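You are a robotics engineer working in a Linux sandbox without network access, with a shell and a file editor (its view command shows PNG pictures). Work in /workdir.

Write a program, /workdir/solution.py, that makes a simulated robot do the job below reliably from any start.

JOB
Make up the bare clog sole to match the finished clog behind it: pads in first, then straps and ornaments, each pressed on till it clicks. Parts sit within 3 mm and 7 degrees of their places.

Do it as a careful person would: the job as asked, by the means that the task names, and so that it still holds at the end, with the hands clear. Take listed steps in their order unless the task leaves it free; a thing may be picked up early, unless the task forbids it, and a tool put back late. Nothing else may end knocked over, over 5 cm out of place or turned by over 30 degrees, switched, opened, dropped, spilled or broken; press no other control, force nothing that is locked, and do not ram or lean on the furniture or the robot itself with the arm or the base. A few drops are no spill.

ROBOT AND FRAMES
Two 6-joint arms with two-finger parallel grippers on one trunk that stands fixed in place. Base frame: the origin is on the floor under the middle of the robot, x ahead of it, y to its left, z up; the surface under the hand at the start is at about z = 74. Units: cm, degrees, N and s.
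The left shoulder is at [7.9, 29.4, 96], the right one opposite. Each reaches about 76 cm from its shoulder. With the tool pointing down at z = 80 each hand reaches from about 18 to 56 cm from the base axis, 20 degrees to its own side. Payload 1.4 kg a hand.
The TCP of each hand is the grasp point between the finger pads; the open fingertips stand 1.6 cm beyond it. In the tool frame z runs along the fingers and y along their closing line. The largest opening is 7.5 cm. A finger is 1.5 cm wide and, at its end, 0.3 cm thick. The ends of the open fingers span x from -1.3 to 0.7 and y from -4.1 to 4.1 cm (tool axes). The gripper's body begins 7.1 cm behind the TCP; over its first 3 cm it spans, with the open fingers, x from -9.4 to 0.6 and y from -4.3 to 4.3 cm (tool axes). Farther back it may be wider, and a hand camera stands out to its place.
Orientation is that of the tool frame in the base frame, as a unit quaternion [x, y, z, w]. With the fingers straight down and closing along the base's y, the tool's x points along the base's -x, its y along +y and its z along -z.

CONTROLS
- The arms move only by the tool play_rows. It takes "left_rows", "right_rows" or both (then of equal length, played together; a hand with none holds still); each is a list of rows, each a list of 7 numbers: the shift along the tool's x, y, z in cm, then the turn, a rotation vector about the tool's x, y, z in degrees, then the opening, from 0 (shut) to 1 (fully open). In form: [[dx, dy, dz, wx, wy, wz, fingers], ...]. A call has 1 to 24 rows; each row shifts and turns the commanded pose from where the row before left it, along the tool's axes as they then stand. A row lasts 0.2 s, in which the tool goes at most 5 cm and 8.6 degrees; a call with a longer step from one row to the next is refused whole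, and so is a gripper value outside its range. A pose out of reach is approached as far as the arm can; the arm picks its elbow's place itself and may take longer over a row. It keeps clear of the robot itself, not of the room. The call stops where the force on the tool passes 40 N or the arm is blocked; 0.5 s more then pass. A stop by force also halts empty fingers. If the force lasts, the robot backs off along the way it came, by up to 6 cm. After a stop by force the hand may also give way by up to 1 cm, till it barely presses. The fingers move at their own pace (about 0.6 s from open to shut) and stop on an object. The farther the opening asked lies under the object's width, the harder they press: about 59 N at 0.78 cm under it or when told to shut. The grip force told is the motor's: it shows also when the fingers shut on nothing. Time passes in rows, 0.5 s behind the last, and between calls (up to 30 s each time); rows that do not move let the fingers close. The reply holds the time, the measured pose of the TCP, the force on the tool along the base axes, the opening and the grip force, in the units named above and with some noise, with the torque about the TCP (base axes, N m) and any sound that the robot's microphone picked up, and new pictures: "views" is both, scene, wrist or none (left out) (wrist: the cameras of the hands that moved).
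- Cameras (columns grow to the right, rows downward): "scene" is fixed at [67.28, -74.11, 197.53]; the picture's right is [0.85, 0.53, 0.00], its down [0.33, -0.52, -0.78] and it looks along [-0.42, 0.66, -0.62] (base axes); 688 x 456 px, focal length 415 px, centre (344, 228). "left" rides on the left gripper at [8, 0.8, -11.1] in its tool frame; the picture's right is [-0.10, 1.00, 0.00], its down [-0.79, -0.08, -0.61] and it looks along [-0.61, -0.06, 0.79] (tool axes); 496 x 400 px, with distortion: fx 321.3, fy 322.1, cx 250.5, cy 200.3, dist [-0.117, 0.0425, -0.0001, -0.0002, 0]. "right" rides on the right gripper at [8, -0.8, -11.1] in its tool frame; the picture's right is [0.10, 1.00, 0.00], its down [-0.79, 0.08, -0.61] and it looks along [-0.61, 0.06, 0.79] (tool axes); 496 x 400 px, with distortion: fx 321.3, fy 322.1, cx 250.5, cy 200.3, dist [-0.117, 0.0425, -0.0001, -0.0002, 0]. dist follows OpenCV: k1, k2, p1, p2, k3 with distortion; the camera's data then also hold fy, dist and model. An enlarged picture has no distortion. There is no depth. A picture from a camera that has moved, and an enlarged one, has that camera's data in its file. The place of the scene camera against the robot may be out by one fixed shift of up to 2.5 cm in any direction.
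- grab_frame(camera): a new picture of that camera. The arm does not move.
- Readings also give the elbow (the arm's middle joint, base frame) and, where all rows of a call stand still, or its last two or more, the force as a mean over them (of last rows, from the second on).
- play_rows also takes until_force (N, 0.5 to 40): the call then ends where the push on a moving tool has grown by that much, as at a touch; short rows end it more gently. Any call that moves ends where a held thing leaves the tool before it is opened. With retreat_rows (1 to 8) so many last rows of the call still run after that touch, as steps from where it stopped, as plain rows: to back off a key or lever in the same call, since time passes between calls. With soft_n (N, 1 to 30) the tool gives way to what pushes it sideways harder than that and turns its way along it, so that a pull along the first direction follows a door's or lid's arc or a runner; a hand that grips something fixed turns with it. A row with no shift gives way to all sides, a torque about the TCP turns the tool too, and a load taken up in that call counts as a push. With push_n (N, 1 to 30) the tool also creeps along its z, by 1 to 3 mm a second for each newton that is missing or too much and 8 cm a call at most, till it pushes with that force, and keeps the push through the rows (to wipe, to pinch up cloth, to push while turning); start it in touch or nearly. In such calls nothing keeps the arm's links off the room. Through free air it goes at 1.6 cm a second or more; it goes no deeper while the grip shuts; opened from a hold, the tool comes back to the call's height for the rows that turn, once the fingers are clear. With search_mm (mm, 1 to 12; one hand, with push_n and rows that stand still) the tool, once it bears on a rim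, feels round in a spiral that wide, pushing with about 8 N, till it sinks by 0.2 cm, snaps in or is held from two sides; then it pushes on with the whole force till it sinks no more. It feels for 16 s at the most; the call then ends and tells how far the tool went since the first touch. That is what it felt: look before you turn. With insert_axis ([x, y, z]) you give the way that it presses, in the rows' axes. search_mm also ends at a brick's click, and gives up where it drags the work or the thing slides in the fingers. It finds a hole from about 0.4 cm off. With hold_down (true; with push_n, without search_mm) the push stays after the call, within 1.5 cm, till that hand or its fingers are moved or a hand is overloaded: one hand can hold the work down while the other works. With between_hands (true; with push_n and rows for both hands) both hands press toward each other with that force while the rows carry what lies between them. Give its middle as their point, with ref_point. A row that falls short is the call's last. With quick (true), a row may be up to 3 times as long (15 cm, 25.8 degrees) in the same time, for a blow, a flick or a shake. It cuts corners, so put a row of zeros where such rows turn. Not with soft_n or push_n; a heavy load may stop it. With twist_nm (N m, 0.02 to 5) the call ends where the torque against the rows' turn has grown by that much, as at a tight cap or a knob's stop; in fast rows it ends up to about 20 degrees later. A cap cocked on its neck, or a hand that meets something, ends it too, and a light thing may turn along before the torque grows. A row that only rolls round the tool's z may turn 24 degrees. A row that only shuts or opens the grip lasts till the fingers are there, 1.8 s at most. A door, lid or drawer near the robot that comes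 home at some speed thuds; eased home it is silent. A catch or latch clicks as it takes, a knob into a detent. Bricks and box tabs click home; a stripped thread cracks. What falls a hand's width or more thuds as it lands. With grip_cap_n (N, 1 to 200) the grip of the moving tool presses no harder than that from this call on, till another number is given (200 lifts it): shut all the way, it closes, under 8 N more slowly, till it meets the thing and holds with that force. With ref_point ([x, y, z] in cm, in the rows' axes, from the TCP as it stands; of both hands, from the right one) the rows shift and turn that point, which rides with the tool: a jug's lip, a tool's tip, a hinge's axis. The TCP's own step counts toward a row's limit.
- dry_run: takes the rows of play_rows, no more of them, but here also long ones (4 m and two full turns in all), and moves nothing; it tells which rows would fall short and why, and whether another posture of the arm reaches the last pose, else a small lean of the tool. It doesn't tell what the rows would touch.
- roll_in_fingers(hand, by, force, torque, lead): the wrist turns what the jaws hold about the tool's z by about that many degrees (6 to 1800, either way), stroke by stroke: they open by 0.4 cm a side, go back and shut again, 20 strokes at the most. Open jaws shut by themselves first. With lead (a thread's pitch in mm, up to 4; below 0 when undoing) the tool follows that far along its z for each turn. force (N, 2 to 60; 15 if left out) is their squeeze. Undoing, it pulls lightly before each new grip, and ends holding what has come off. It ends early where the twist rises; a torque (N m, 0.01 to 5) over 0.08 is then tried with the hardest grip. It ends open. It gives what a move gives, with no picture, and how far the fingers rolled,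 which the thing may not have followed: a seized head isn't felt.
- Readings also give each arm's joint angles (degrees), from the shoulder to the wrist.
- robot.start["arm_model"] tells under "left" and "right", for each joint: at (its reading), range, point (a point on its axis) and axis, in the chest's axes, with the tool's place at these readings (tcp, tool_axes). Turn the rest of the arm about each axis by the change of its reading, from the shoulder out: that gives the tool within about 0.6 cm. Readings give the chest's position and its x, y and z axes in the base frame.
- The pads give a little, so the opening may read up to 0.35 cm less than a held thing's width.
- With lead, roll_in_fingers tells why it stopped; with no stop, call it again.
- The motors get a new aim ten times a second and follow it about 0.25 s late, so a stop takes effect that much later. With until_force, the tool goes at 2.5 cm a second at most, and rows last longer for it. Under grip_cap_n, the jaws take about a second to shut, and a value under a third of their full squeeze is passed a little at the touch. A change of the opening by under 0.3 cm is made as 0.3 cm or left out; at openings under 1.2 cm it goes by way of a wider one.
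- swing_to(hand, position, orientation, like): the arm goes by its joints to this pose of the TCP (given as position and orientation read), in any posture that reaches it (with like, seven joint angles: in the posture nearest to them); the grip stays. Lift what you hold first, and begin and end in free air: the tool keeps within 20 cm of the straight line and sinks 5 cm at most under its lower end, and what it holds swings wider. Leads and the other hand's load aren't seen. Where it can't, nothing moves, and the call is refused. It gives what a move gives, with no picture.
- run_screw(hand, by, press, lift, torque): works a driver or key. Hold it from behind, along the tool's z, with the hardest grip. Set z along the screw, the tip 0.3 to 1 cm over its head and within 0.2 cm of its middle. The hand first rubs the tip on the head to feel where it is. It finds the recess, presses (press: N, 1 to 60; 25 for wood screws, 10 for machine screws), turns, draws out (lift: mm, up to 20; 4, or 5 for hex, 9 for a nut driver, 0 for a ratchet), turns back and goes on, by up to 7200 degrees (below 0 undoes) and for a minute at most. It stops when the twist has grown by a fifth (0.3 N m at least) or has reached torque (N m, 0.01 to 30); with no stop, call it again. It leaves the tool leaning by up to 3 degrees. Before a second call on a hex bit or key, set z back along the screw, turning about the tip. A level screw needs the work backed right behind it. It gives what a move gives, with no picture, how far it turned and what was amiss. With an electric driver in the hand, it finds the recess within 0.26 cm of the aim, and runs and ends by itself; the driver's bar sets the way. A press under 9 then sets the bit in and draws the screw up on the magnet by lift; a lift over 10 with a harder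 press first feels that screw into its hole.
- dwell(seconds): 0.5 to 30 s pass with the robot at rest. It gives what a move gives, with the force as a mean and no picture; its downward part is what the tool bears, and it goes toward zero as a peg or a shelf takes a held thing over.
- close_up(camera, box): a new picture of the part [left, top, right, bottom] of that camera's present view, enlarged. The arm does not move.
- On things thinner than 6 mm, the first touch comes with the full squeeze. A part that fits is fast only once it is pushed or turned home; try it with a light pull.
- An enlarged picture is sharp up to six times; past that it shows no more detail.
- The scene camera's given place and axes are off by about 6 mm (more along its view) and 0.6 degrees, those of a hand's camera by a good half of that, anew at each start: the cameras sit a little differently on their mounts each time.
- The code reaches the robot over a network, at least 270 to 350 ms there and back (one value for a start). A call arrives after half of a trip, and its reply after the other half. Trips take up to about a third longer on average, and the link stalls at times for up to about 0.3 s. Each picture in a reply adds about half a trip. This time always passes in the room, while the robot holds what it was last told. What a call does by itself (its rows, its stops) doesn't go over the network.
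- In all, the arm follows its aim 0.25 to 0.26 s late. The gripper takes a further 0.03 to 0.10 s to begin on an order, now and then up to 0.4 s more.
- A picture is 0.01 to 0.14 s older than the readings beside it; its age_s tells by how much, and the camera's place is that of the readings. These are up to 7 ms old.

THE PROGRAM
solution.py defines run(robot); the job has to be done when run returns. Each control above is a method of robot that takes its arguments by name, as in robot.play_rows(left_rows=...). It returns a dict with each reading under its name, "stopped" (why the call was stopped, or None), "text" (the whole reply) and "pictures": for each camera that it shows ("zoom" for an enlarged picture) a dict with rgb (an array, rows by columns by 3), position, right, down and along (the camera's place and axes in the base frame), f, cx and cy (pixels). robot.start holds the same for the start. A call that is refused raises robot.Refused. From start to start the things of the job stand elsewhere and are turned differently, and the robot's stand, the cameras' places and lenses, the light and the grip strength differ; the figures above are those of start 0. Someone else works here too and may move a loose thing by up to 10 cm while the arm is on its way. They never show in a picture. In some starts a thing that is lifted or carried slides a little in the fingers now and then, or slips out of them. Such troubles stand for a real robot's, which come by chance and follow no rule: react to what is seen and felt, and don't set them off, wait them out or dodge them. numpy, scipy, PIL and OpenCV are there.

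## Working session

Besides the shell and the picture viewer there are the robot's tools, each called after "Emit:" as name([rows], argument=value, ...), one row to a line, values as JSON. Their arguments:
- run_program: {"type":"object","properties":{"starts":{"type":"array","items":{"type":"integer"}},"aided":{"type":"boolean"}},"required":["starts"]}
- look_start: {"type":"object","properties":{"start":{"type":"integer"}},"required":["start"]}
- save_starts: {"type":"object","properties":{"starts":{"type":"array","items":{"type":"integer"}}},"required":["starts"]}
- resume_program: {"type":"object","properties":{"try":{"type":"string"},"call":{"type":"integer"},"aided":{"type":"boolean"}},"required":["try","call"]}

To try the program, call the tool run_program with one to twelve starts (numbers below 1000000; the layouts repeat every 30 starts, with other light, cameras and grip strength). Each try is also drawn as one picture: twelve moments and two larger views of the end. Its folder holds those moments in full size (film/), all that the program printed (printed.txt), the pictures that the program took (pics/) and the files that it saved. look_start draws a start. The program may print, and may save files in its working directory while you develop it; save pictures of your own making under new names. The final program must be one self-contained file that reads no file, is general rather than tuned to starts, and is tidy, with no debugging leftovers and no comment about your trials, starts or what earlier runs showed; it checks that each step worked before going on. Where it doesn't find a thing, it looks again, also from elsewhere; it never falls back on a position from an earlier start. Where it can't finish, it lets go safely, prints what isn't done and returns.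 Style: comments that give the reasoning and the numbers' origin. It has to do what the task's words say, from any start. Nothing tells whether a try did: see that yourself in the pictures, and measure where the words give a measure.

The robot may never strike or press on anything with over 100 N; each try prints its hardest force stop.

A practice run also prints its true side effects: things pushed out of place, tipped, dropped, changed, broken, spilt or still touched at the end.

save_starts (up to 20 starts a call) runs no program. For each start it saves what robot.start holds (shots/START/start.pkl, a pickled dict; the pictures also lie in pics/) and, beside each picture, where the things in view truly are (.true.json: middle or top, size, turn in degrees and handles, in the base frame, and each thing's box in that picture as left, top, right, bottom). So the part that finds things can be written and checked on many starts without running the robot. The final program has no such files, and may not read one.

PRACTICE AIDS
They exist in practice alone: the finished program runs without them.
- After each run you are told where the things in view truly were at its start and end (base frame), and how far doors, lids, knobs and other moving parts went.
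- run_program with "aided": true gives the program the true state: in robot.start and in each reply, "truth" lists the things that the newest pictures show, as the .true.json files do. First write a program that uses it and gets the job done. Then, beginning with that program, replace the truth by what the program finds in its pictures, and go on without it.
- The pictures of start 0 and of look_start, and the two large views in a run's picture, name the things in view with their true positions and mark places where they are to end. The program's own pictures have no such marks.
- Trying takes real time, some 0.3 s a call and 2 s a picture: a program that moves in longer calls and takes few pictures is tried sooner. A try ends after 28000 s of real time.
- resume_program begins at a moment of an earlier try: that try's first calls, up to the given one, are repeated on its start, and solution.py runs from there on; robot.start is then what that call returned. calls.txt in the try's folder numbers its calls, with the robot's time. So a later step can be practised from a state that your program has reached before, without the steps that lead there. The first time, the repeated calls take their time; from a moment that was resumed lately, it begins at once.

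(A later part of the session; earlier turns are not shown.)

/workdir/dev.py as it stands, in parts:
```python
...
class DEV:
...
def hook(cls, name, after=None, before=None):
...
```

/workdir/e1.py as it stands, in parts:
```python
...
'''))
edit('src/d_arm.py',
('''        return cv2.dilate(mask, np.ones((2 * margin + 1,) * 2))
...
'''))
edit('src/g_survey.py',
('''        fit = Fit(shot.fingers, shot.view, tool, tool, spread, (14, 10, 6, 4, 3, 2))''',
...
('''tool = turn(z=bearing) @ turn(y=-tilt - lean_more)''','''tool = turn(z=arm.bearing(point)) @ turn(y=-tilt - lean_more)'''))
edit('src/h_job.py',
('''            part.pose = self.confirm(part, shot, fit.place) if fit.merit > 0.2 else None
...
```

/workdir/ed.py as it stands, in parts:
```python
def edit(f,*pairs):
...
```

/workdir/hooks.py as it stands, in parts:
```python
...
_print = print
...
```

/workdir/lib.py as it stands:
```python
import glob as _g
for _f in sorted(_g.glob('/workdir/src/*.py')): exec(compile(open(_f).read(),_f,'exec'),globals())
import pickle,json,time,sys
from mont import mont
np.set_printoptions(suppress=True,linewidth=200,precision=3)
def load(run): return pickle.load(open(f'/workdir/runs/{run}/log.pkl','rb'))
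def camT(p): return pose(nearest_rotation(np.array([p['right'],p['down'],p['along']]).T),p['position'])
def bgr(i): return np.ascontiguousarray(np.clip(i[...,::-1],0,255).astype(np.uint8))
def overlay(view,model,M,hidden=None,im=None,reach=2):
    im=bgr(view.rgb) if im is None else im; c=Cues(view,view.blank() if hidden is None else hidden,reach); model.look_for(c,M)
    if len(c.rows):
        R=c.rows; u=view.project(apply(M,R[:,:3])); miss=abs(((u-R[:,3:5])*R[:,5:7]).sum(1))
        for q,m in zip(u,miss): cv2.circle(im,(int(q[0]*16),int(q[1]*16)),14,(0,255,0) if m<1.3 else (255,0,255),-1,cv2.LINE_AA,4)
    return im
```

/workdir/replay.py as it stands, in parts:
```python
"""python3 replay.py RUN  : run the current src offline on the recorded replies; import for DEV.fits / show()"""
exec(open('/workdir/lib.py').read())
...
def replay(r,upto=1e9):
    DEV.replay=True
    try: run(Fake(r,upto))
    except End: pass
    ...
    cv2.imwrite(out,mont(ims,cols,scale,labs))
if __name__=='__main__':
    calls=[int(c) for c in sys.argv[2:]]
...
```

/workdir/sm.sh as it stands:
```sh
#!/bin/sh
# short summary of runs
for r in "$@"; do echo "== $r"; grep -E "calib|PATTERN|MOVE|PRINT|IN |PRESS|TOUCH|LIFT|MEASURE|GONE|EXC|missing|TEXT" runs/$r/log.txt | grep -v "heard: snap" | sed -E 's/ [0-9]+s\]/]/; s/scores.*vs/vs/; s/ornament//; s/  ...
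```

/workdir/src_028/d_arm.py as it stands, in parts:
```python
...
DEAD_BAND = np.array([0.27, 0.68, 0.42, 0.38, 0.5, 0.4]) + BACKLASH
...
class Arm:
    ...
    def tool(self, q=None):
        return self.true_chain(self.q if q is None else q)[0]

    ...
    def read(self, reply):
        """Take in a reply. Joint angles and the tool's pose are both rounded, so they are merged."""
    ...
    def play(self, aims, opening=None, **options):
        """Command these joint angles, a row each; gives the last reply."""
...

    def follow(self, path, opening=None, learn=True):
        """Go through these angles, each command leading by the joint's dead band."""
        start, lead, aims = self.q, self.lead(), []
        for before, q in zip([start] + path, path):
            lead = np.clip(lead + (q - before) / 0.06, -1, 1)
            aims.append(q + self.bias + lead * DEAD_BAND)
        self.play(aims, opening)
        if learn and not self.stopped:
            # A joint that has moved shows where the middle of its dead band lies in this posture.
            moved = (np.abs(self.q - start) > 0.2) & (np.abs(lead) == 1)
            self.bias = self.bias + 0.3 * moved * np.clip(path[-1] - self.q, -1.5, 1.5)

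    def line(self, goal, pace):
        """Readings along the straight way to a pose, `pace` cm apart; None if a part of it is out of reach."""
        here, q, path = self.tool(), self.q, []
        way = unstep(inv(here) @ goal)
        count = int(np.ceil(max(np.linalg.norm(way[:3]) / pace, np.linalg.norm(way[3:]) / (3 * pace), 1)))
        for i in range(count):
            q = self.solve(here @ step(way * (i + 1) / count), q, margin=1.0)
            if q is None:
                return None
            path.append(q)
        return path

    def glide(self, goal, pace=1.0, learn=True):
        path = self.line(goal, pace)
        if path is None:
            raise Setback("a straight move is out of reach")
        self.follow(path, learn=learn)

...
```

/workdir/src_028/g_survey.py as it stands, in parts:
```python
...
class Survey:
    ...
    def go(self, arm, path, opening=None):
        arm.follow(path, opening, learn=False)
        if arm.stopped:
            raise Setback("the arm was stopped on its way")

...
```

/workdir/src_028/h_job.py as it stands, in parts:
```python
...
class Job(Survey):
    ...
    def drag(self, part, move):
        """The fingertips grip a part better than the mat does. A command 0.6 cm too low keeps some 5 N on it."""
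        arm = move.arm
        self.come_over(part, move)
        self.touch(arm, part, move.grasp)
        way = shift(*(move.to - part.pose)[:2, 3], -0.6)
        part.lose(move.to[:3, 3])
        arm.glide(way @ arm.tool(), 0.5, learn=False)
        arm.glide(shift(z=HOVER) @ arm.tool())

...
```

```bash
cd /workdir; cat > t59.py <<'E'
import io,contextlib,sys
run_,a,b=sys.argv[1],int(sys.argv[2]),int(sys.argv[3]); sys.argv=['x']
src=open('replay.py').read().split("if __name__")[0]; exec(src)
S=[]
def aft(r,arm,*x,**k):
    if DEV.n>=a: S.append('%d %s z %.2f aimz %.2f load %4.1f q %s aim-q %s bias %s'%(DEV.n,sys._getframe(2).f_code.co_name[:5],arm.tool()[2,3],arm.tool(arm.aim)[2,3],arm.load,arm.q,(arm.aim-arm.q),arm.bias[1:4]))
hook(Arm,'play',aft)
with contextlib.redirect_stdout(io.StringIO()): replay(run_,b)
_print('\n'.join(S))
E
time python3 t59.py 028_start19 80 103
```

```text
80 follo z 86.26 aimz 86.51 load -0.2 q [ 14.38  29.69 105.19   6.66  81.08 -53.78] aim-q [-0.58 -0.52  0.01  0.76 -0.82 -0.42] bias [ 0.18 -0.36  0.21]
81 follo z 89.80 aimz 89.34 load -1.5 q [13.39 39.58 70.95 49.18 88.83 -1.77] aim-q [-0.16  1.74 -2.03  1.01  0.37  0.41] bias [ 0.18 -0.36  0.21]
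82 shoot z 89.80 aimz 89.34 load -0.9 q [13.38 39.58 70.95 49.19 88.83 -1.77] aim-q [-0.15  1.74 -2.03  1.    0.37  0.41] bias [ 0.18 -0.36  0.21]
84 follo z 87.37 aimz 87.13 load -0.6 q [ 25.99  47.61  67.33  33.79 108.71  25.73] aim-q [ 0.45  1.64 -2.19  0.31  0.66  0.64] bias [ 0.18 -0.36  0.21]
85 shoot z 87.39 aimz 87.13 load -0.5 q [ 25.99  47.63  67.26  33.79 108.71  25.73] aim-q [ 0.45  1.61 -2.13  0.31  0.66  0.64] bias [ 0.18 -0.36  0.21]
87 follo z 78.09 aimz 77.85 load  1.5 q [ 21.94  79.55  26.23  43.71 106.58  22.48] aim-q [-0.35  1.74 -2.83  0.54 -0.55 -0.62] bias [ 0.18 -0.36  0.21]
88 shoot z 75.95 aimz 77.85 load -3.1 q [ 21.93  82.28  24.95  43.82 106.58  22.47] aim-q [-0.34 -0.99 -1.54  0.43 -0.55 -0.6 ] bias [ 0.18 -0.36  0.21]
89 follo z 86.22 aimz 87.59 load -2.1 q [ 26.85  48.06  67.4   38.11 109.29  26.86] aim-q [ 0.28 -0.75 -1.42  1.18  0.5   0.45] bias [ 0.18 -0.36  0.21]
90 follo z 94.55 aimz 95.26 load -2.6 q [22.45 36.56 63.79 67.7  88.69 -2.23] aim-q [-0.25 -0.53 -0.64  0.13 -0.56 -0.41] bias [ 0.18 -0.36  0.21]
91 shoot z 94.58 aimz 95.26 load -0.3 q [22.44 36.53 63.77 67.71 88.69 -2.23] aim-q [-0.24 -0.51 -0.62  0.12 -0.56 -0.41] bias [ 0.18 -0.36  0.21]
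92 follo z 89.68 aimz 89.37 load -1.2 q [17.91 49.86 53.21 57.22 88.32 -1.63] aim-q [-0.15  1.41 -1.69 -0.42 -0.3   0.28] bias [ 0.18 -0.36  0.21]
93 shoot z 89.68 aimz 89.37 load  0.0 q [17.9  49.9  53.15 57.22 88.32 -1.63] aim-q [-0.14  1.38 -1.63 -0.42 -0.3   0.28] bias [ 0.18 -0.36  0.21]
95 follo z 87.50 aimz 88.04 load -0.1 q [ 25.76  47.74  66.72  34.35 108.31  25.85] aim-q [ 0.4  -0.37 -0.05 -0.71  0.65  0.37] bias [ 0.18 -0.36  0.21]
96 shoot z 87.50 aimz 88.04 load -0.3 q [ 25.78  47.74  66.73  34.35 108.31  25.85] aim-q [ 0.39 -0.36 -0.06 -0.71  0.65  0.36] bias [ 0.18 -0.36  0.21]
98 follo z 77.97 aimz 77.81 load  0.9 q [ 21.65  78.52  28.59  42.36 106.51  21.76] aim-q [-0.17  2.07 -3.66  0.99 -0.65 -0.14] bias [ 0.18 -0.36  0.21]
99 shoot z 77.07 aimz 77.81 load -0.7 q [ 21.65  79.98  27.54  42.36 106.51  21.76] aim-q [-0.17  0.61 -2.6   0.99 -0.65 -0.14] bias [ 0.18 -0.36  0.21]
102 follo z 85.69 aimz 86.98 load -1.3 q [ 25.4   49.86  65.92  36.07 108.5   25.28] aim-q [ 0.68 -0.53 -1.66  1.51  0.89  0.6 ] bias [ 0.18 -0.36  0.21]
103 follo z 94.29 aimz 95.04 load -0.6 q [22.71 34.85 67.15 66.2  88.6  -2.15] aim-q [-0.28 -0.08 -1.53  0.86 -0.47 -0.51] bias [ 0.18 -0.36  0.21]
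real	0m17.020s
user	0m17.103s
sys	0m0.088s
```

```bash
cd /workdir; python3 - <<'E'
from ed import edit
edit('src/d_arm.py',
(('    def follow(self, path, opening=None, learn=True):','    def line(self, goal, pace):'),
'''    def follow(self, path, opening=None, fine=False):
        """Go through these angles, each command leading by the joint's dead band.

        A joint that is left at the edge of its band may break loose later and sink a stretched arm
        by 2 cm. So the commands end inside the bands, unless it is a `fine` move and more is to come.
        """
        start, lead, aims = self.q, self.lead(), []
        for before, q in zip([start] + path, path):
            lead = np.clip(lead + (q - before) / 0.06, -1, 1)
            aims.append(q + self.bias + lead * DEAD_BAND)
        self.play(aims if fine else aims + [aims[-1], aims[-1] - 0.8 * lead * DEAD_BAND], opening)
        if fine and not self.stopped:
            # A joint that has moved shows where the middle of its dead band lies in this posture.
            moved = (np.abs(self.q - start) > 0.2) & (np.abs(lead) == 1)
            self.bias = self.bias + 0.3 * moved * np.clip(path[-1] - self.q, -1.5, 1.5)

'''),
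('''    def glide(self, goal, pace=1.0, learn=True):''','''    def glide(self, goal, pace=1.0, fine=True):'''),
('''self.follow(path, learn=learn)''','''self.follow(path, fine=fine)'''))
edit('src/g_survey.py',('arm.follow(path, opening, learn=False)','arm.follow(path, opening)'))
edit('src/h_job.py',('0.5, learn=False)','0.5, fine=False)'))
E
grep -n "learn" src/*.py; ./build.sh dev
```

```text
(no output)
```

Emit:
run_program(starts=[36,37,38,40,44,45], aided=true)

```text
start 36: the program ran to its end; ended at 1059 s after 703 calls; force stops 0; side effects: none; picture: runs/029_start36/film.png
truly, at the start (base frame, cm): bare clog sole middle [49.4, 8.7, 75.7], turned -104.0 degrees; round clog pad middle [55.0, -9.9, 74.4], turned -94.0 degrees; long clog pad middle [41.4, -9.7, 74.4], turned -78.0 degrees; yellow clog strap middle [40.3, 28.9, 76.2], turned -99.0 degrees; brass ornament middle [31.9, 2.2, 74.4], turned 171.0 degrees; red clog strap middle [39.5, 37.3, 75.0], turned 43.0 degrees; flower ornament middle [37.8, 1.3, 74.4], turned 82.0 degrees; blue clog strap middle [31.3, 23.8, 77.4], turned -103.0 degrees; brass ornament middle [41.2, -16.0, 74.4], turned -71.0 degrees; knob rose middle [44.3, -42.0, 74.4], turned -90.0 degrees; finished clog middle [67.8, 10.5, 82.8], turned -90.0 degrees; pattern riser middle [67.8, 10.5, 76.0], turned -90.0 degrees
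truly, at the end (base frame, cm): bare clog sole middle [49.4, 8.7, 75.7], turned -103.0 degrees; round clog pad middle [51.1, 16.6, 77.2], turned -104.0 degrees; long clog pad middle [48.5, 3.6, 77.2], turned -103.0 degrees; yellow clog strap middle [47.6, 0.2, 78.6], turned -103.0 degrees; brass ornament middle [49.0, 7.7, 83.1], turned 123.0 degrees; red clog strap middle [48.3, 4.0, 79.2], turned 76.0 degrees; flower ornament middle [48.3, 4.0, 81.9], turned 16.0 degrees; blue clog strap middle [49.0, 7.7, 79.8], turned -103.0 degrees; brass ornament middle [47.6, 0.2, 80.8], turned -11.0 degrees; knob rose middle [44.3, -42.0, 74.4], turned -90.0 degrees; keyhole shield middle [43.8, -48.0, 74.4], turned -90.0 degrees; latch follower middle [44.3, -54.2, 75.1], turned -90.0 degrees; red tape gun middle [45.7, 54.2, 76.9], turned 5.0 degrees; latch bolt middle [50.4, -49.3, 74.9], turned -90.0 degrees; small brown carton right bottom flap middle [34.1, 74.5, 74.4], turned to -0.0 degrees (shut 90.0, open 0.0); snib slide middle [62.0, -43.7, 75.0], turned -90.0 degrees
truly, parts that move: small brown carton right bottom flap turns from 90 (shut) to 0 (open) degrees: -0 at the start, -0 to -0 on the way, -0 at the end; small brown carton back bottom flap turns from 90 (shut) to 0 (open) degrees: 0 at the start, 0 to 0 on the way, 0 at the end; small brown carton right wall turns from 90 (shut) to 0 (open) degrees: 2 at the start, 2 to 2 on the way, 2 at the end; small brown carton right top flap turns from 90 (shut) to 0 (open) degrees: -0 at the start, -0 to -0 on the way, -0 at the end
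[361] The red strap: it was not where it had been seen.
[407] The red strap: it was not where it had been seen.
[703] The clog is made up.
[703] cpu 37

start 37: the program ran to its end; ended at 1123 s after 739 calls; force stops 0; side effects: none; picture: runs/029_start37/film.png
truly, at the start (base frame, cm): bare clog sole middle [57.9, 6.9, 75.7], turned -112.0 degrees; round clog pad middle [59.1, -18.4, 74.4], turned -152.0 degrees; long clog pad middle [41.0, -4.9, 74.4], turned -115.0 degrees; yellow clog strap middle [58.4, 24.7, 76.2], turned -91.0 degrees; brass ornament middle [45.5, 2.4, 74.4], turned -55.0 degrees; red clog strap middle [60.1, 35.1, 76.8], turned -63.0 degrees; flower ornament middle [40.2, -11.9, 74.4], turned 3.0 degrees; blue clog strap middle [47.1, 27.1, 75.0], turned 105.0 degrees; brass ornament middle [38.9, -16.8, 74.4], turned -71.0 degrees
truly, at the end (base frame, cm): bare clog sole middle [57.6, 6.8, 75.7], turned -112.0 degrees; round clog pad middle [60.6, 14.2, 77.2], turned -113.0 degrees; long clog pad middle [55.7, 1.9, 77.2], turned -112.0 degrees; yellow clog strap middle [54.6, -1.3, 78.6], turned -113.0 degrees; brass ornament middle [57.1, 5.9, 83.1], turned -48.0 degrees; red clog strap middle [55.8, 2.3, 79.2], turned -112.0 degrees; flower ornament middle [55.8, 2.3, 81.9], turned -52.0 degrees; blue clog strap middle [57.1, 5.9, 79.8], turned 68.0 degrees; brass ornament middle [54.6, -1.3, 80.8], turned -50.0 degrees; knob rose middle [54.3, -47.0, 74.4], turned -90.0 degrees; red tape gun middle [55.7, 49.2, 76.9], turned 5.0 degrees; latch follower middle [54.3, -59.2, 75.1], turned -90.0 degrees; small brown carton back bottom flap middle [43.7, 73.0, 75.1], turned to 0.0 degrees (shut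 90.0, open 0.0)
truly, parts that move: small brown carton back bottom flap turns from 90 (shut) to 0 (open) degrees: 0 at the start, 0 to 0 on the way, 0 at the end; small brown carton right bottom flap turns from 90 (shut) to 0 (open) degrees: -0 at the start, -0 to -0 on the way, -0 at the end; small brown carton right wall turns from 90 (shut) to 0 (open) degrees: 2 at the start, 2 to 2 on the way, 2 at the end; small brown carton back wall turns from 90 (shut) to 0 (open) degrees: 178 at the start, 178 to 178 on the way, 178 at the end; small brown carton back top flap turns from 90 (shut) to 0 (open) degrees: 0 at the start, 0 to 0 on the way, 0 at the end; small brown carton right top flap turns from 90 (shut) to 0 (open) degrees: -0 at the start, -0 to -0 on the way, -0 at the end
[159] The round pad: it was not where it had been seen.
[739] The clog is made up.
[739] cpu 37

start 38: the program ran to its end; ended at 1207 s after 802 calls; force stops 0; side effects: none; picture: runs/029_start38/film.png
truly, at the start (base frame, cm): bare clog sole middle [46.9, 16.5, 75.7], turned -90.0 degrees; round clog pad middle [61.2, 0.4, 74.4], turned -111.0 degrees; long clog pad middle [47.0, -8.3, 74.4], turned -72.0 degrees; yellow clog strap middle [58.8, 27.0, 76.2], turned -89.0 degrees; brass ornament middle [34.8, 12.0, 74.4], turned -82.0 degrees; red clog strap middle [56.5, 45.0, 75.0], turned 169.0 degrees; flower ornament middle [35.9, -0.2, 74.4], turned 18.0 degrees; blue clog strap middle [42.4, 39.9, 75.0], turned 71.0 degrees; brass ornament middle [40.4, -7.1, 74.4], turned -66.0 degrees; knob rose middle [49.3, -37.0, 74.4], turned -90.0 degrees; finished clog middle [72.8, 15.5, 82.8], turned -90.0 degrees; keyhole shield middle [48.8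, -43.0, 74.4], turned -90.0 degrees; pattern riser middle [72.8, 15.5, 76.0], turned -90.0 degrees; red tape gun middle [50.7, 59.2, 76.9], turned 5.0 degrees
truly, at the end (base frame, cm): bare clog sole middle [46.8, 16.5, 75.7], turned -90.0 degrees; round clog pad middle [46.8, 24.5, 77.2], turned -89.0 degrees; long clog pad middle [47.1, 11.4, 77.2], turned -90.0 degrees; yellow clog strap middle [47.1, 7.9, 78.6], turned -90.0 degrees; red clog strap middle [46.9, 11.7, 79.2], turned -90.0 degrees; flower ornament middle [46.9, 11.7, 81.9], turned -30.0 degrees; blue clog strap middle [46.7, 15.5, 79.8], turned 90.0 degrees; brass ornament middle [46.7, 15.5, 83.1], turned 7.0 degrees; keyhole shield middle [48.8, -43.0, 74.4], turned -90.0 degrees; knob rose middle [49.3, -37.0, 74.4], turned -90.0 degrees; latch follower middle [49.3, -49.2, 75.1], turned -90.0 degrees; latch bolt middle [55.4, -44.2, 74.9], turned -90.0 degrees; red tape gun middle [50.7, 59.2, 76.9], turned 5.0 degrees; dead bolt middle [61.3, -45.7, 75.2], turned -90.0 degrees
truly, parts that move: small brown carton back wall turns from 90 (shut) to 0 (open) degrees: 178 at the start, 178 to 178 on the way, 178 at the end; small brown carton back top flap turns from 90 (shut) to 0 (open) degrees: 0 at the start, 0 to 0 on the way, 0 at the end; small brown carton back bottom flap turns from 90 (shut) to 0 (open) degrees: 0 at the start, 0 to 0 on the way, 0 at the end; small brown carton right wall turns from 90 (shut) to 0 (open) degrees: 2 at the start, 2 to 2 on the way, 2 at the end; small brown carton right bottom flap turns from 90 (shut) to 0 (open) degrees: -0 at the start, -0 to -0 on the way, -0 at the end
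[38] The calibration: the pictures don't agree.
[482] The blue strap: it was not where it had been seen.
[611] The flower ornament: it was not where it had been seen.
[623] The flower ornament: it was not where it had been seen.
[635] The flower ornament: it was not where it had been seen.
[647] The flower ornament: it was not where it had been seen.
[802] The clog is made up.
[802] cpu 40

start 40: the program ran to its end; ended at 1024 s after 674 calls; force stops 0; side effects: none; picture: runs/029_start40/film.png
truly, at the start (base frame, cm): bare clog sole middle [47.7, 11.9, 75.7], turned -81.0 degrees; round clog pad middle [46.1, -5.9, 74.4], turned -73.0 degrees; long clog pad middle [31.8, 1.3, 74.4], turned -90.0 degrees; yellow clog strap middle [49.0, 33.8, 76.2], turned -91.0 degrees; brass ornament middle [31.1, 7.7, 74.4], turned -55.0 degrees; red clog strap middle [59.5, 37.7, 75.0], turned -134.0 degrees; flower ornament middle [30.9, -10.0, 74.4], turned -161.0 degrees; blue clog strap middle [33.7, 26.8, 75.0], turned -178.0 degrees; brass ornament middle [33.5, -15.4, 74.4], turned -99.0 degrees; finished clog middle [67.8, 10.5, 82.8], turned -90.0 degrees; pattern riser middle [67.8, 10.5, 76.0], turned -90.0 degrees
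truly, at the end (base frame, cm): bare clog sole middle [47.7, 11.9, 75.7], turned -81.0 degrees; round clog pad middle [46.3, 19.8, 77.2], turned -81.0 degrees; long clog pad middle [48.8, 6.9, 77.2], turned -80.0 degrees; yellow clog strap middle [49.4, 3.5, 78.6], turned -81.0 degrees; brass ornament middle [47.8, 10.9, 83.1], turned -76.0 degrees; red clog strap middle [48.6, 7.2, 79.2], turned 100.0 degrees; flower ornament middle [48.6, 7.2, 81.9], turned 160.0 degrees; blue clog strap middle [47.8, 10.9, 79.8], turned 99.0 degrees; knob rose middle [44.3, -42.0, 74.4], turned -90.0 degrees; keyhole shield middle [43.8, -48.0, 74.4], turned -90.0 degrees; latch follower middle [44.3, -54.2, 75.1], turned -90.0 degrees; red tape gun middle [45.7, 54.2, 76.9], turned 5.0 degrees; latch bolt middle [50.4, -49.3, 74.9], turned -90.0 degrees; dead bolt middle [56.3, -50.8, 75.2], turned -90.0 degrees; snib slide middle [62.0, -43.7, 75.0], turned -90.0 degrees; small brown carton back bottom flap middle [33.7, 78.0, 75.1], turned to 0.0 degrees (shut 90.0, open 0.0)
truly, parts that move: small brown carton back bottom flap turns from 90 (shut) to 0 (open) degrees: 0 at the start, 0 to 0 on the way, 0 at the end; small brown carton right bottom flap turns from 90 (shut) to 0 (open) degrees: -0 at the start, -0 to -0 on the way, -0 at the end; small brown carton right wall turns from 90 (shut) to 0 (open) degrees: 2 at the start, 2 to 2 on the way, 2 at the end; small brown carton back wall turns from 90 (shut) to 0 (open) degrees: 178 at the start, 178 to 178 on the way, 178 at the end; small brown carton right top flap turns from 90 (shut) to 0 (open) degrees: -0 at the start, -0 to -0 on the way, -0 at the end; small brown carton back top flap turns from 90 (shut)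 to 0 (open) degrees: 0 at the start, 0 to 0 on the way, 0 at the end
[38] The calibration: the pictures don't agree.
[674] The clog is made up.
[674] cpu 27

start 44: the program ran to its end; ended at 997 s after 624 calls; force stops 0; side effects: none; picture: runs/029_start44/film.png
truly, at the start (base frame, cm): bare clog sole middle [50.2, 14.4, 75.7], turned -93.0 degrees; round clog pad middle [41.7, -9.2, 74.4], turned -67.0 degrees; long clog pad middle [34.4, 7.3, 74.4], turned -70.0 degrees; yellow clog strap middle [38.5, 37.4, 75.0], turned -145.0 degrees; brass ornament middle [28.1, 16.2, 74.4], turned -59.0 degrees; red clog strap middle [52.6, 42.3, 76.8], turned -95.0 degrees; flower ornament middle [36.9, -2.4, 74.4], turned -92.0 degrees; blue clog strap middle [34.6, 26.7, 77.4], turned -62.0 degrees; brass ornament middle [28.2, -10.4, 74.4], turned -50.0 degrees; finished clog middle [67.8, 15.5, 82.8], turned -90.0 degrees; knob rose middle [44.3, -37.0, 74.4], turned -90.0 degrees; pattern riser middle [67.8, 15.5, 76.0], turned -90.0 degrees
truly, at the end (base frame, cm): bare clog sole middle [50.2, 14.4, 75.7], turned -93.0 degrees; round clog pad middle [50.5, 22.3, 77.2], turned 88.0 degrees; long clog pad middle [50.2, 9.2, 77.2], turned -93.0 degrees; yellow clog strap middle [50.0, 5.8, 78.6], turned -93.0 degrees; brass ornament middle [50.0, 5.8, 80.8], turned -159.0 degrees; red clog strap middle [50.0, 9.6, 79.2], turned -93.0 degrees; flower ornament middle [50.0, 9.6, 81.9], turned -153.0 degrees; blue clog strap middle [50.0, 13.4, 79.8], turned -93.0 degrees; brass ornament middle [50.0, 13.4, 83.1], turned -93.0 degrees; keyhole shield middle [43.8, -43.0, 74.4], turned -90.0 degrees; knob rose middle [44.3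, -37.0, 74.4], turned -90.0 degrees; latch follower middle [44.3, -49.2, 75.1], turned -90.0 degrees; latch bolt middle [50.4, -44.3, 74.9], turned -90.0 degrees; red tape gun middle [45.7, 59.2, 76.9], turned 5.0 degrees; dead bolt middle [56.3, -45.8, 75.2], turned -90.0 degrees; snib slide middle [62.0, -38.7, 75.0], turned -90.0 degrees
truly, parts that move: small brown carton right bottom flap turns from 90 (shut) to 0 (open) degrees: -0 at the start, -0 to -0 on the way, -0 at the end; small brown carton right wall turns from 90 (shut) to 0 (open) degrees: 2 at the start, 2 to 2 on the way, 2 at the end; small brown carton back top flap turns from 90 (shut) to 0 (open) degrees: 0 at the start, 0 to 0 on the way, 0 at the end
[68] The long pad: it was not where it had been seen.
[281] The yellow strap: it is out of reach.
[624] The clog is made up.
[624] cpu 29

start 45: the program ran to its end; ended at 1021 s after 678 calls; force stops 0; side effects: none; picture: runs/029_start45/film.png
truly, at the start (base frame, cm): bare clog sole middle [49.6, 17.2, 75.7], turned -100.0 degrees; round clog pad middle [60.7, -5.8, 74.4], turned -90.0 degrees; long clog pad middle [41.3, -8.9, 74.4], turned -47.0 degrees; yellow clog strap middle [61.7, 31.7, 76.2], turned -119.0 degrees; brass ornament middle [34.0, 6.3, 74.4], turned -75.0 degrees; red clog strap middle [43.8, 40.2, 75.0], turned -100.0 degrees; flower ornament middle [50.0, -11.1, 74.4], turned -122.0 degrees; blue clog strap middle [36.1, 25.1, 77.4], turned -91.0 degrees; brass ornament middle [38.8, 2.6, 74.4], turned -105.0 degrees; knob rose middle [49.3, -37.0, 74.4], turned -90.0 degrees
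truly, at the end (base frame, cm): bare clog sole middle [49.6, 17.2, 75.7], turned -100.0 degrees; round clog pad middle [51.0, 25.0, 77.2], turned 80.0 degrees; long clog pad middle [48.9, 12.2, 77.2], turned -100.0 degrees; yellow clog strap middle [48.3, 8.7, 78.6], turned -100.0 degrees; brass ornament middle [49.3, 16.3, 83.1], turned 5.0 degrees; red clog strap middle [48.8, 12.5, 79.2], turned 79.0 degrees; flower ornament middle [48.8, 12.5, 81.9], turned -101.0 degrees; blue clog strap middle [49.3, 16.3, 79.8], turned -101.0 degrees; brass ornament middle [48.3, 8.7, 80.8], turned -146.0 degrees; keyhole shield middle [48.8, -43.0, 74.4], turned -90.0 degrees; knob rose middle [49.3, -37.0, 74.4], turned -90.0 degrees; latch bolt middle [55.4, -44.3, 74.9], turned -90.0 degrees; red tape gun middle [50.7, 59.2, 76.9], turned 5.0 degrees; dead bolt middle [61.3, -45.8, 75.2], turned -90.0 degrees
truly, parts that move: small brown carton right bottom flap turns from 90 (shut) to 0 (open) degrees: -0 at the start, -0 to -0 on the way, -0 at the end; small brown carton right wall turns from 90 (shut) to 0 (open) degrees: 2 at the start, 2 to 2 on the way, 2 at the end; small brown carton right top flap turns from 90 (shut) to 0 (open) degrees: -0 at the start, -0 to -0 on the way, -0 at the end; small brown carton back bottom flap turns from 90 (shut) to 0 (open) degrees: 0 at the start, 0 to 0 on the way, 0 at the end; small brown carton back wall turns from 90 (shut) to 0 (open) degrees: 178 at the start, 178 to 178 on the way, 178 at the end; small brown carton back top flap turns from 90 (shut) to 0 (open) degrees: 0 at the start, 0 to 0 on the way, 0 at the end
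[196] The round pad: it was not where it had been seen.
[678] The clog is made up.
[678] cpu 35
```

```bash
cd /workdir; ./sm.sh 029_start38 029_start40 | cut -c1-170
```

```text
== 029_start38
[38] calib miss 0.38 n 14 vs truth [0.09 0.3 0. ] yaw -89.6/-90.0 tilt 0
[38] PRINT The calibration: the pictures don't agree.
[76] calib miss 0.28 n 14 vs truth [0.08 0.27 0. ] yaw -89.6/-90.0 tilt 0
[82] PATTERN [72.82 15.98 81.44] -92.5 [('bra', 'blu', 0.0), ('bra', 'yel', 0.0), ('flo', 'red', -30.0)]
[100] MOVE long pad [47.12 -8.35] lean 0 left tilt 23 width 4.0 home
[144] IN long pad True steps 11
[156] MEASURE long pad [-0.04 0.06 0. -1.46 -0.85 -0.84] score 0.87 vs truth [-0.02 0.16 0.04] yaw -89.5/-89.0 tilt 0
[160] TOUCH left tilt 0 q [26.1 54.47 60.56 61.61 89.76 0.86]
[176] PRESS [6, 9, 10, 14, 16, 19, 23, 0] no click 
[184] MEASURE long pad [-0.06 0.05 0.02 -1.51 -1.24 -1.15] score 0.85 vs truth [-0.1 0.07 0. ] yaw -89.5/-89.0 tilt 0
[184] MOVE round pad [61.42 0.15] lean 1 left tilt 35 width 5.0 carry to [52. 36.] lean 0
[232] MOVE round pad [52.22 36.1 ] lean 0 left tilt 0 width 5.0 home
[284] IN round pad True steps 17
[296] MEASURE round pad [ 0.04 0.1 -0.04 -0.77 0.34 -0.07] score 0.94 vs truth [-0.22 0.32 -0. ] yaw -89.5/-89.0 tilt 0
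[300] TOUCH left tilt 0 q [ 7.82 44.25 79.85 53.11 89.97 0.27]
[317] PRESS [8, 10, 11, 15, 16, 19, 22, 1] no click 
[325] MEASURE round pad [ 0.03 0.1 -0.03 -0.81 0.54 0.37] score 0.92 vs truth [-0.26 0.26 -0.02] yaw -89.6/-89.0 tilt 0
[325] MOVE yellow strap [58.86 27.34] lean 0 left tilt 16 width 2.0 home
[358] IN yellow strap True steps 12
[368] PRESS [6, 10, 12, 14, 17, 18, 0] CLICK 
[371] MOVE red strap [58.97 43.79] lean 90 left tilt 46 width 0.4 carry to [36. 24.01] lean 6
[398] MOVE red strap [36.07 24. ] lean 0 left tilt 0 width 2.0 home
[430] IN red strap True steps 12
[440] PRESS [7, 8, 12, 16, 0] CLICK 
[443] MOVE blue strap [39.4 38.41] lean 90 left tilt 0 width 0.4 carry to [36. 28.] lean 90
[474] MOVE blue strap [35.99 28.11] lean 90 right tilt 46 width 0.4 carry to [48. -8.] lean 6
[482] PRINT The blue strap: it was not where it had been seen.
[486] MOVE blue strap [38.56 37.28] lean 91 left tilt 47 width 0.4 carry to [38.56 37.27] lean 6
[513] MOVE blue strap [38.56 37.2 ] lean 0 left tilt 0 width 2.0 home
[543] IN blue strap True steps 10
[555] PRESS [6, 7, 11, 15, 17, 19, 21, -1] CLICK 
[558] MOVE brass [34.78 12.23] lean 0 left tilt 0 width 1.7 home
[597] IN brass True steps 12
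[601] PRESS [5, 10, 4] CLICK 
[604] MOVE flower [35.9 0. ] lean 0 left tilt 0 width 2.7 home
[611] PRINT The flower : it was not where it had been seen.
[617] MOVE flower [36.05 -0.01] lean 0 left tilt 8 width 2.7 home
[623] PRINT The flower : it was not where it had been seen.
[629] MOVE flower [36.02 -0.03] lean 0 left tilt 16 width 2.7 home
[635] PRINT The flower : it was not where it had been seen.
[641] MOVE flower [36.06 -0.02] lean 0 left tilt 0 width 2.7 home
[647] PRINT The flower : it was not where it had been seen.
[653] MOVE flower [36.09 -0.04] lean 0 left tilt 23 width 2.7 home
[701] IN flower True steps 16
[707] PRESS [6, 10, 2] CLICK 
[710] MOVE brass [40.46 -6.95] lean 0 left tilt 0 width 1.7 home
[790] IN brass True steps 45
[798] PRESS [6, 10, 11, 14, 17, 3] CLICK 
[802] PRINT The clog is made up.
== 029_start40
[38] calib miss 0.36 n 14 vs truth [-0.07 -0.17 0. ] yaw -81.1/-81.0 tilt 0
[38] PRINT The calibration: the pictures don't agree.
[76] calib miss 0.28 n 14 vs truth [-0.08 -0.19 0. ] yaw -81.2/-81.0 tilt 0
[82] PATTERN [67.83 10.61 81.41] -92.5 [('bra', 'blu', 0.0), ('bra', 'yel', 0.0), ('flo', 'red', -30.0)]
[103] MOVE long pad [31.64 0.74] lean 1 left tilt 1 width 4.0 home
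[147] IN long pad True steps 13
[164] MEASURE long pad [-0.04 0.03 -0. -1.12 -0.09 0.13] score 0.92 vs truth [-0.18 -0.39 0.02] yaw -81.1/-81.0 tilt 0
[168] TOUCH left tilt 8 q [29.9 54.33 59.4 54.16 89. -2.52]
[186] PRESS [7, 10, 11, 16, 17, 20, 23, 1] no click 
[194] MEASURE long pad [-0.04 0.04 -0.01 -1.07 -0.13 0.08] score 0.91 vs truth [-0.17 -0.42 0.06] yaw -81.2/-81.0 tilt 0
[194] MOVE round pad [46.1 -6.43] lean 1 left tilt 17 width 4.2 home
[239] IN round pad True steps 9
[253] MEASURE round pad [-0.02 0.05 -0.02 -0.35 0.31 0. ] score 0.91 vs truth [-0.29 -0.2 -0.07] yaw -80.9/-81.0 tilt 0
[257] TOUCH left tilt 0 q [14.62 44.53 79.67 51.48 88.79 -2.75]
[275] PRESS [6, 10, 12, 15, 16, 20, 22, 1] no click 
[283] MEASURE round pad [-0.04 0.01 -0.01 -0.35 0.2 0.3 ] score 0.89 vs truth [-0.22 -0.3 -0.02] yaw -80.9/-81.0 tilt 0
[283] MOVE yellow strap [48.66 33.53] lean 0 left tilt 8 width 2.0 home
[322] IN yellow strap True steps 19
[332] PRESS [3, 9, 10, 12, 15, 18, 20, -2] CLICK 
[335] MOVE red strap [61.71 38.71] lean 90 left tilt 46 width 0.4 carry to [40. 32.] lean 6
[372] MOVE red strap [40. 32.06] lean 0 left tilt 8 width 2.0 home
[403] IN red strap True steps 11
[411] PRESS [5, 8, 10, 13, 0] CLICK 
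[414] MOVE blue strap [35.98 24.51] lean 90 left tilt 46 width 0.4 carry to [35.98 24.5 ] lean 6
[445] MOVE blue strap [35.95 24.47] lean 0 left tilt 0 width 2.0 home
[484] IN blue strap True steps 19
[497] PRESS [8, 9, 13, 14, 19, 18, 0] CLICK 
[500] MOVE brass [ 33.49 -16.08] lean 0 left tilt 16 width 1.7 home
[551] PRESS [7, 10, -1] no click 
[563] IN brass True steps 35
[569] PRESS [9, 11, 4] CLICK 
[572] MOVE flower [ 30.82 -10.52] lean 0 left tilt 8 width 2.7 home
[618] IN flower True steps 10
[622] PRESS [5, 7, -1] CLICK 
[625] MOVE brass [30.9 7.2] lean 0 left tilt 0 width 1.7 home
[665] IN brass True steps 11
[670] PRESS [5, 8, -2] CLICK 
[674] PRINT The clog is made up.
```

View /workdir/runs/029_start38/film.png

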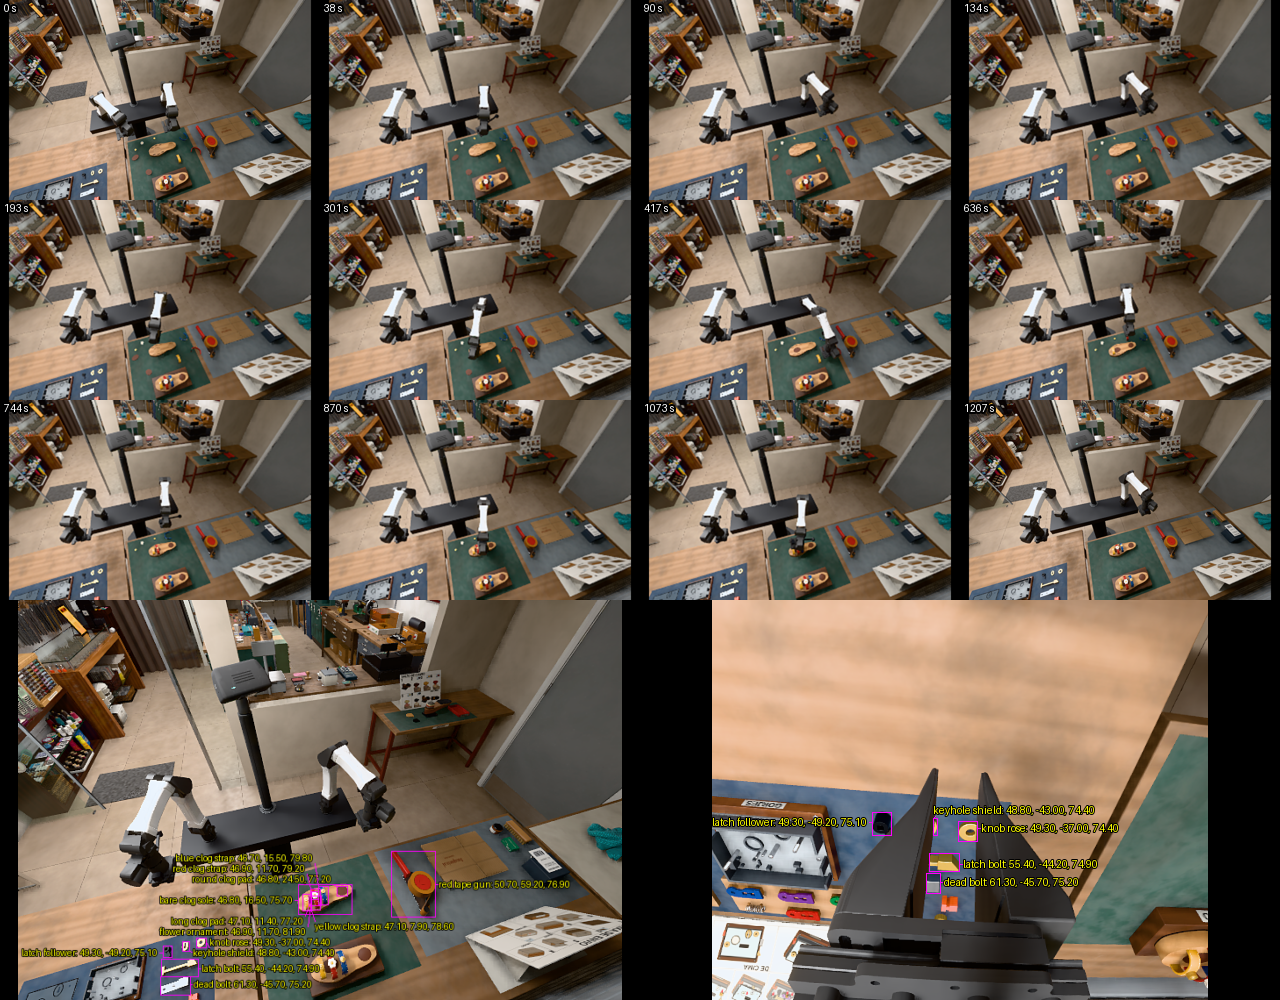

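```bash
cd /workdir; grep -H "calib miss" runs/02[4-9]*/log.txt | sed -E 's/scores.*fing/fing/; s/vs truth.*//; s/np.float64//g' | cut -c1-100; grep -n "confirm flower\|PRINT\|GONE" runs/029_start38/log.txt | tail -32 | cut -c1-150
```

```text
runs/024_start13/log.txt:[42 67s] calib miss 0.12 n 14 fing [0.88, 0.93] 
runs/024_start19/log.txt:[52 74s] calib miss 0.12 n 14 fing [0.92, 0.9] 
runs/024_start21/log.txt:[40 62s] calib miss 0.13 n 14 fing [0.87, 0.89] 
runs/024_start25/log.txt:[40 63s] calib miss 0.15 n 14 fing [0.9, 0.92] 
runs/025_start19/log.txt:[44 68s] calib miss 0.11 n 14 fing [0.93, 0.9] 
runs/026_start13/log.txt:[48 72s] calib miss 0.13 n 14 fing [0.86, 0.92] 
runs/026_start19/log.txt:[44 68s] calib miss 0.12 n 14 fing [0.92, 0.9] 
runs/026_start21/log.txt:[38 61s] calib miss 0.10 n 14 fing [0.88, 0.88] 
runs/026_start25/log.txt:[40 65s] calib miss 0.11 n 14 fing [0.89, 0.96] 
runs/027_start13/log.txt:[48 72s] calib miss 0.13 n 14 fing [0.86, 0.92] 
runs/028_start13/log.txt:[38 79s] calib miss 0.12 n 14 fing [0.88, 0.89] 
runs/028_start19/log.txt:[40 82s] calib miss 0.12 n 14 fing [0.92, 0.91] 
runs/028_start25/log.txt:[40 80s] calib miss 0.12 n 14 fing [0.92, 0.93] 
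runs/029_start36/log.txt:[38 82s] calib miss 0.31 n 14 fing [0.87, 0.94] 
runs/029_start37/log.txt:[42 94s] calib miss 0.30 n 14 fing [0.9, 0.95] 
runs/029_start38/log.txt:[38 83s] calib miss 0.38 n 14 fing [0.88, 0.93] 
runs/029_start38/log.txt:[76 171s] calib miss 0.28 n 14 fing [0.92, 0.92] 
runs/029_start40/log.txt:[38 84s] calib miss 0.36 n 14 fing [0.92, 0.93] 
runs/029_start40/log.txt:[76 174s] calib miss 0.28 n 14 fing [0.88, 0.91] 
runs/029_start44/log.txt:[38 86s] calib miss 0.12 n 14 fing [0.89, 0.91] 
runs/029_start45/log.txt:[38 85s] calib miss 0.23 n 14 fing [0.89, 0.91] 
5:[38 83s] PRINT The calibration: the pictures don't agree.
15:[89 193s]   confirm flower ornament [35.88  0.03 74.11] lean 0 vs truth [0.   0.2  0.06] yaw 48.4/18.0 tilt 0
182:[482 760s] PRINT The blue strap: it was not where it had been seen.
247:[608 948s]   confirm flower ornament [35.91 -0.09 74.16] lean 0 vs truth [0.06 0.1  0.16] yaw 48.5/18.0 tilt 0
248:[611 952s]   confirm flower ornament [35.91  0.01 74.21] REJECTED
249:[611 952s] PRINT The flower ornament: it was not where it had been seen.
251:[617 963s]   confirm flower ornament [36.   -0.01 74.11] lean 0 vs truth [0.15 0.18 0.14] yaw 48.4/18.0 tilt 0
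253:[620 968s]   confirm flower ornament [35.74 -0.05 74.25] lean 1 vs truth [-0.12  0.13  0.22] yaw 48.2/18.0 tilt 0
254:[623 972s]   confirm flower ornament [35.79  0.04 74.23] REJECTED
255:[623 972s] PRINT The flower ornament: it was not where it had been seen.
257:[629 984s]   confirm flower ornament [35.98 -0.03 74.11] lean 0 vs truth [0.12 0.16 0.14] yaw 48.5/18.0 tilt 0
259:[632 989s]   confirm flower ornament [35.78 -0.24 74.22] lean 0 vs truth [-0.05 -0.1   0.19] yaw 48.2/18.0 tilt 0
260:[635 993s]   confirm flower ornament [35.89 -0.05 74.23] REJECTED
261:[635 993s] PRINT The flower ornament: it was not where it had been seen.
263:[641 1004s]   confirm flower ornament [36.02 -0.01 74.11] lean 0 vs truth [0.16 0.18 0.16] yaw 48.4/18.0 tilt 0
265:[644 1009s]   confirm flower ornament [35.68 -0.23 74.22] lean 0 vs truth [-0.16 -0.06  0.17] yaw 48.2/18.0 tilt 0
266:[647 1013s]   confirm flower ornament [35.8  -0.07 74.2 ] REJECTED
267:[647 1013s] PRINT The flower ornament: it was not where it had been seen.
269:[653 1024s]   confirm flower ornament [36.04 -0.03 74.11] lean 0 vs truth [0.19 0.16 0.15] yaw -11.5/18.0 tilt 0
271:[656 1030s]   confirm flower ornament [35.95 -0.09 74.23] lean 0 vs truth [0.14 0.06 0.19] yaw -11.5/18.0 tilt 0
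272:[659 1034s]   confirm flower ornament [35.81 -0.18 74.23] lean 0 vs truth [-0.04 -0.02  0.23] yaw -11.5/18.0 tilt 0
365:[802 1207s] PRINT The clog is made up.
```

```bash
cd /workdir; timeout 500 python3 replay.py 029_start38 607 608 610 611 622 623; ls -la v/a.png
```

```text
-rw-r--r-- 1 agent agent 1191827 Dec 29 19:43 v/a.png
```

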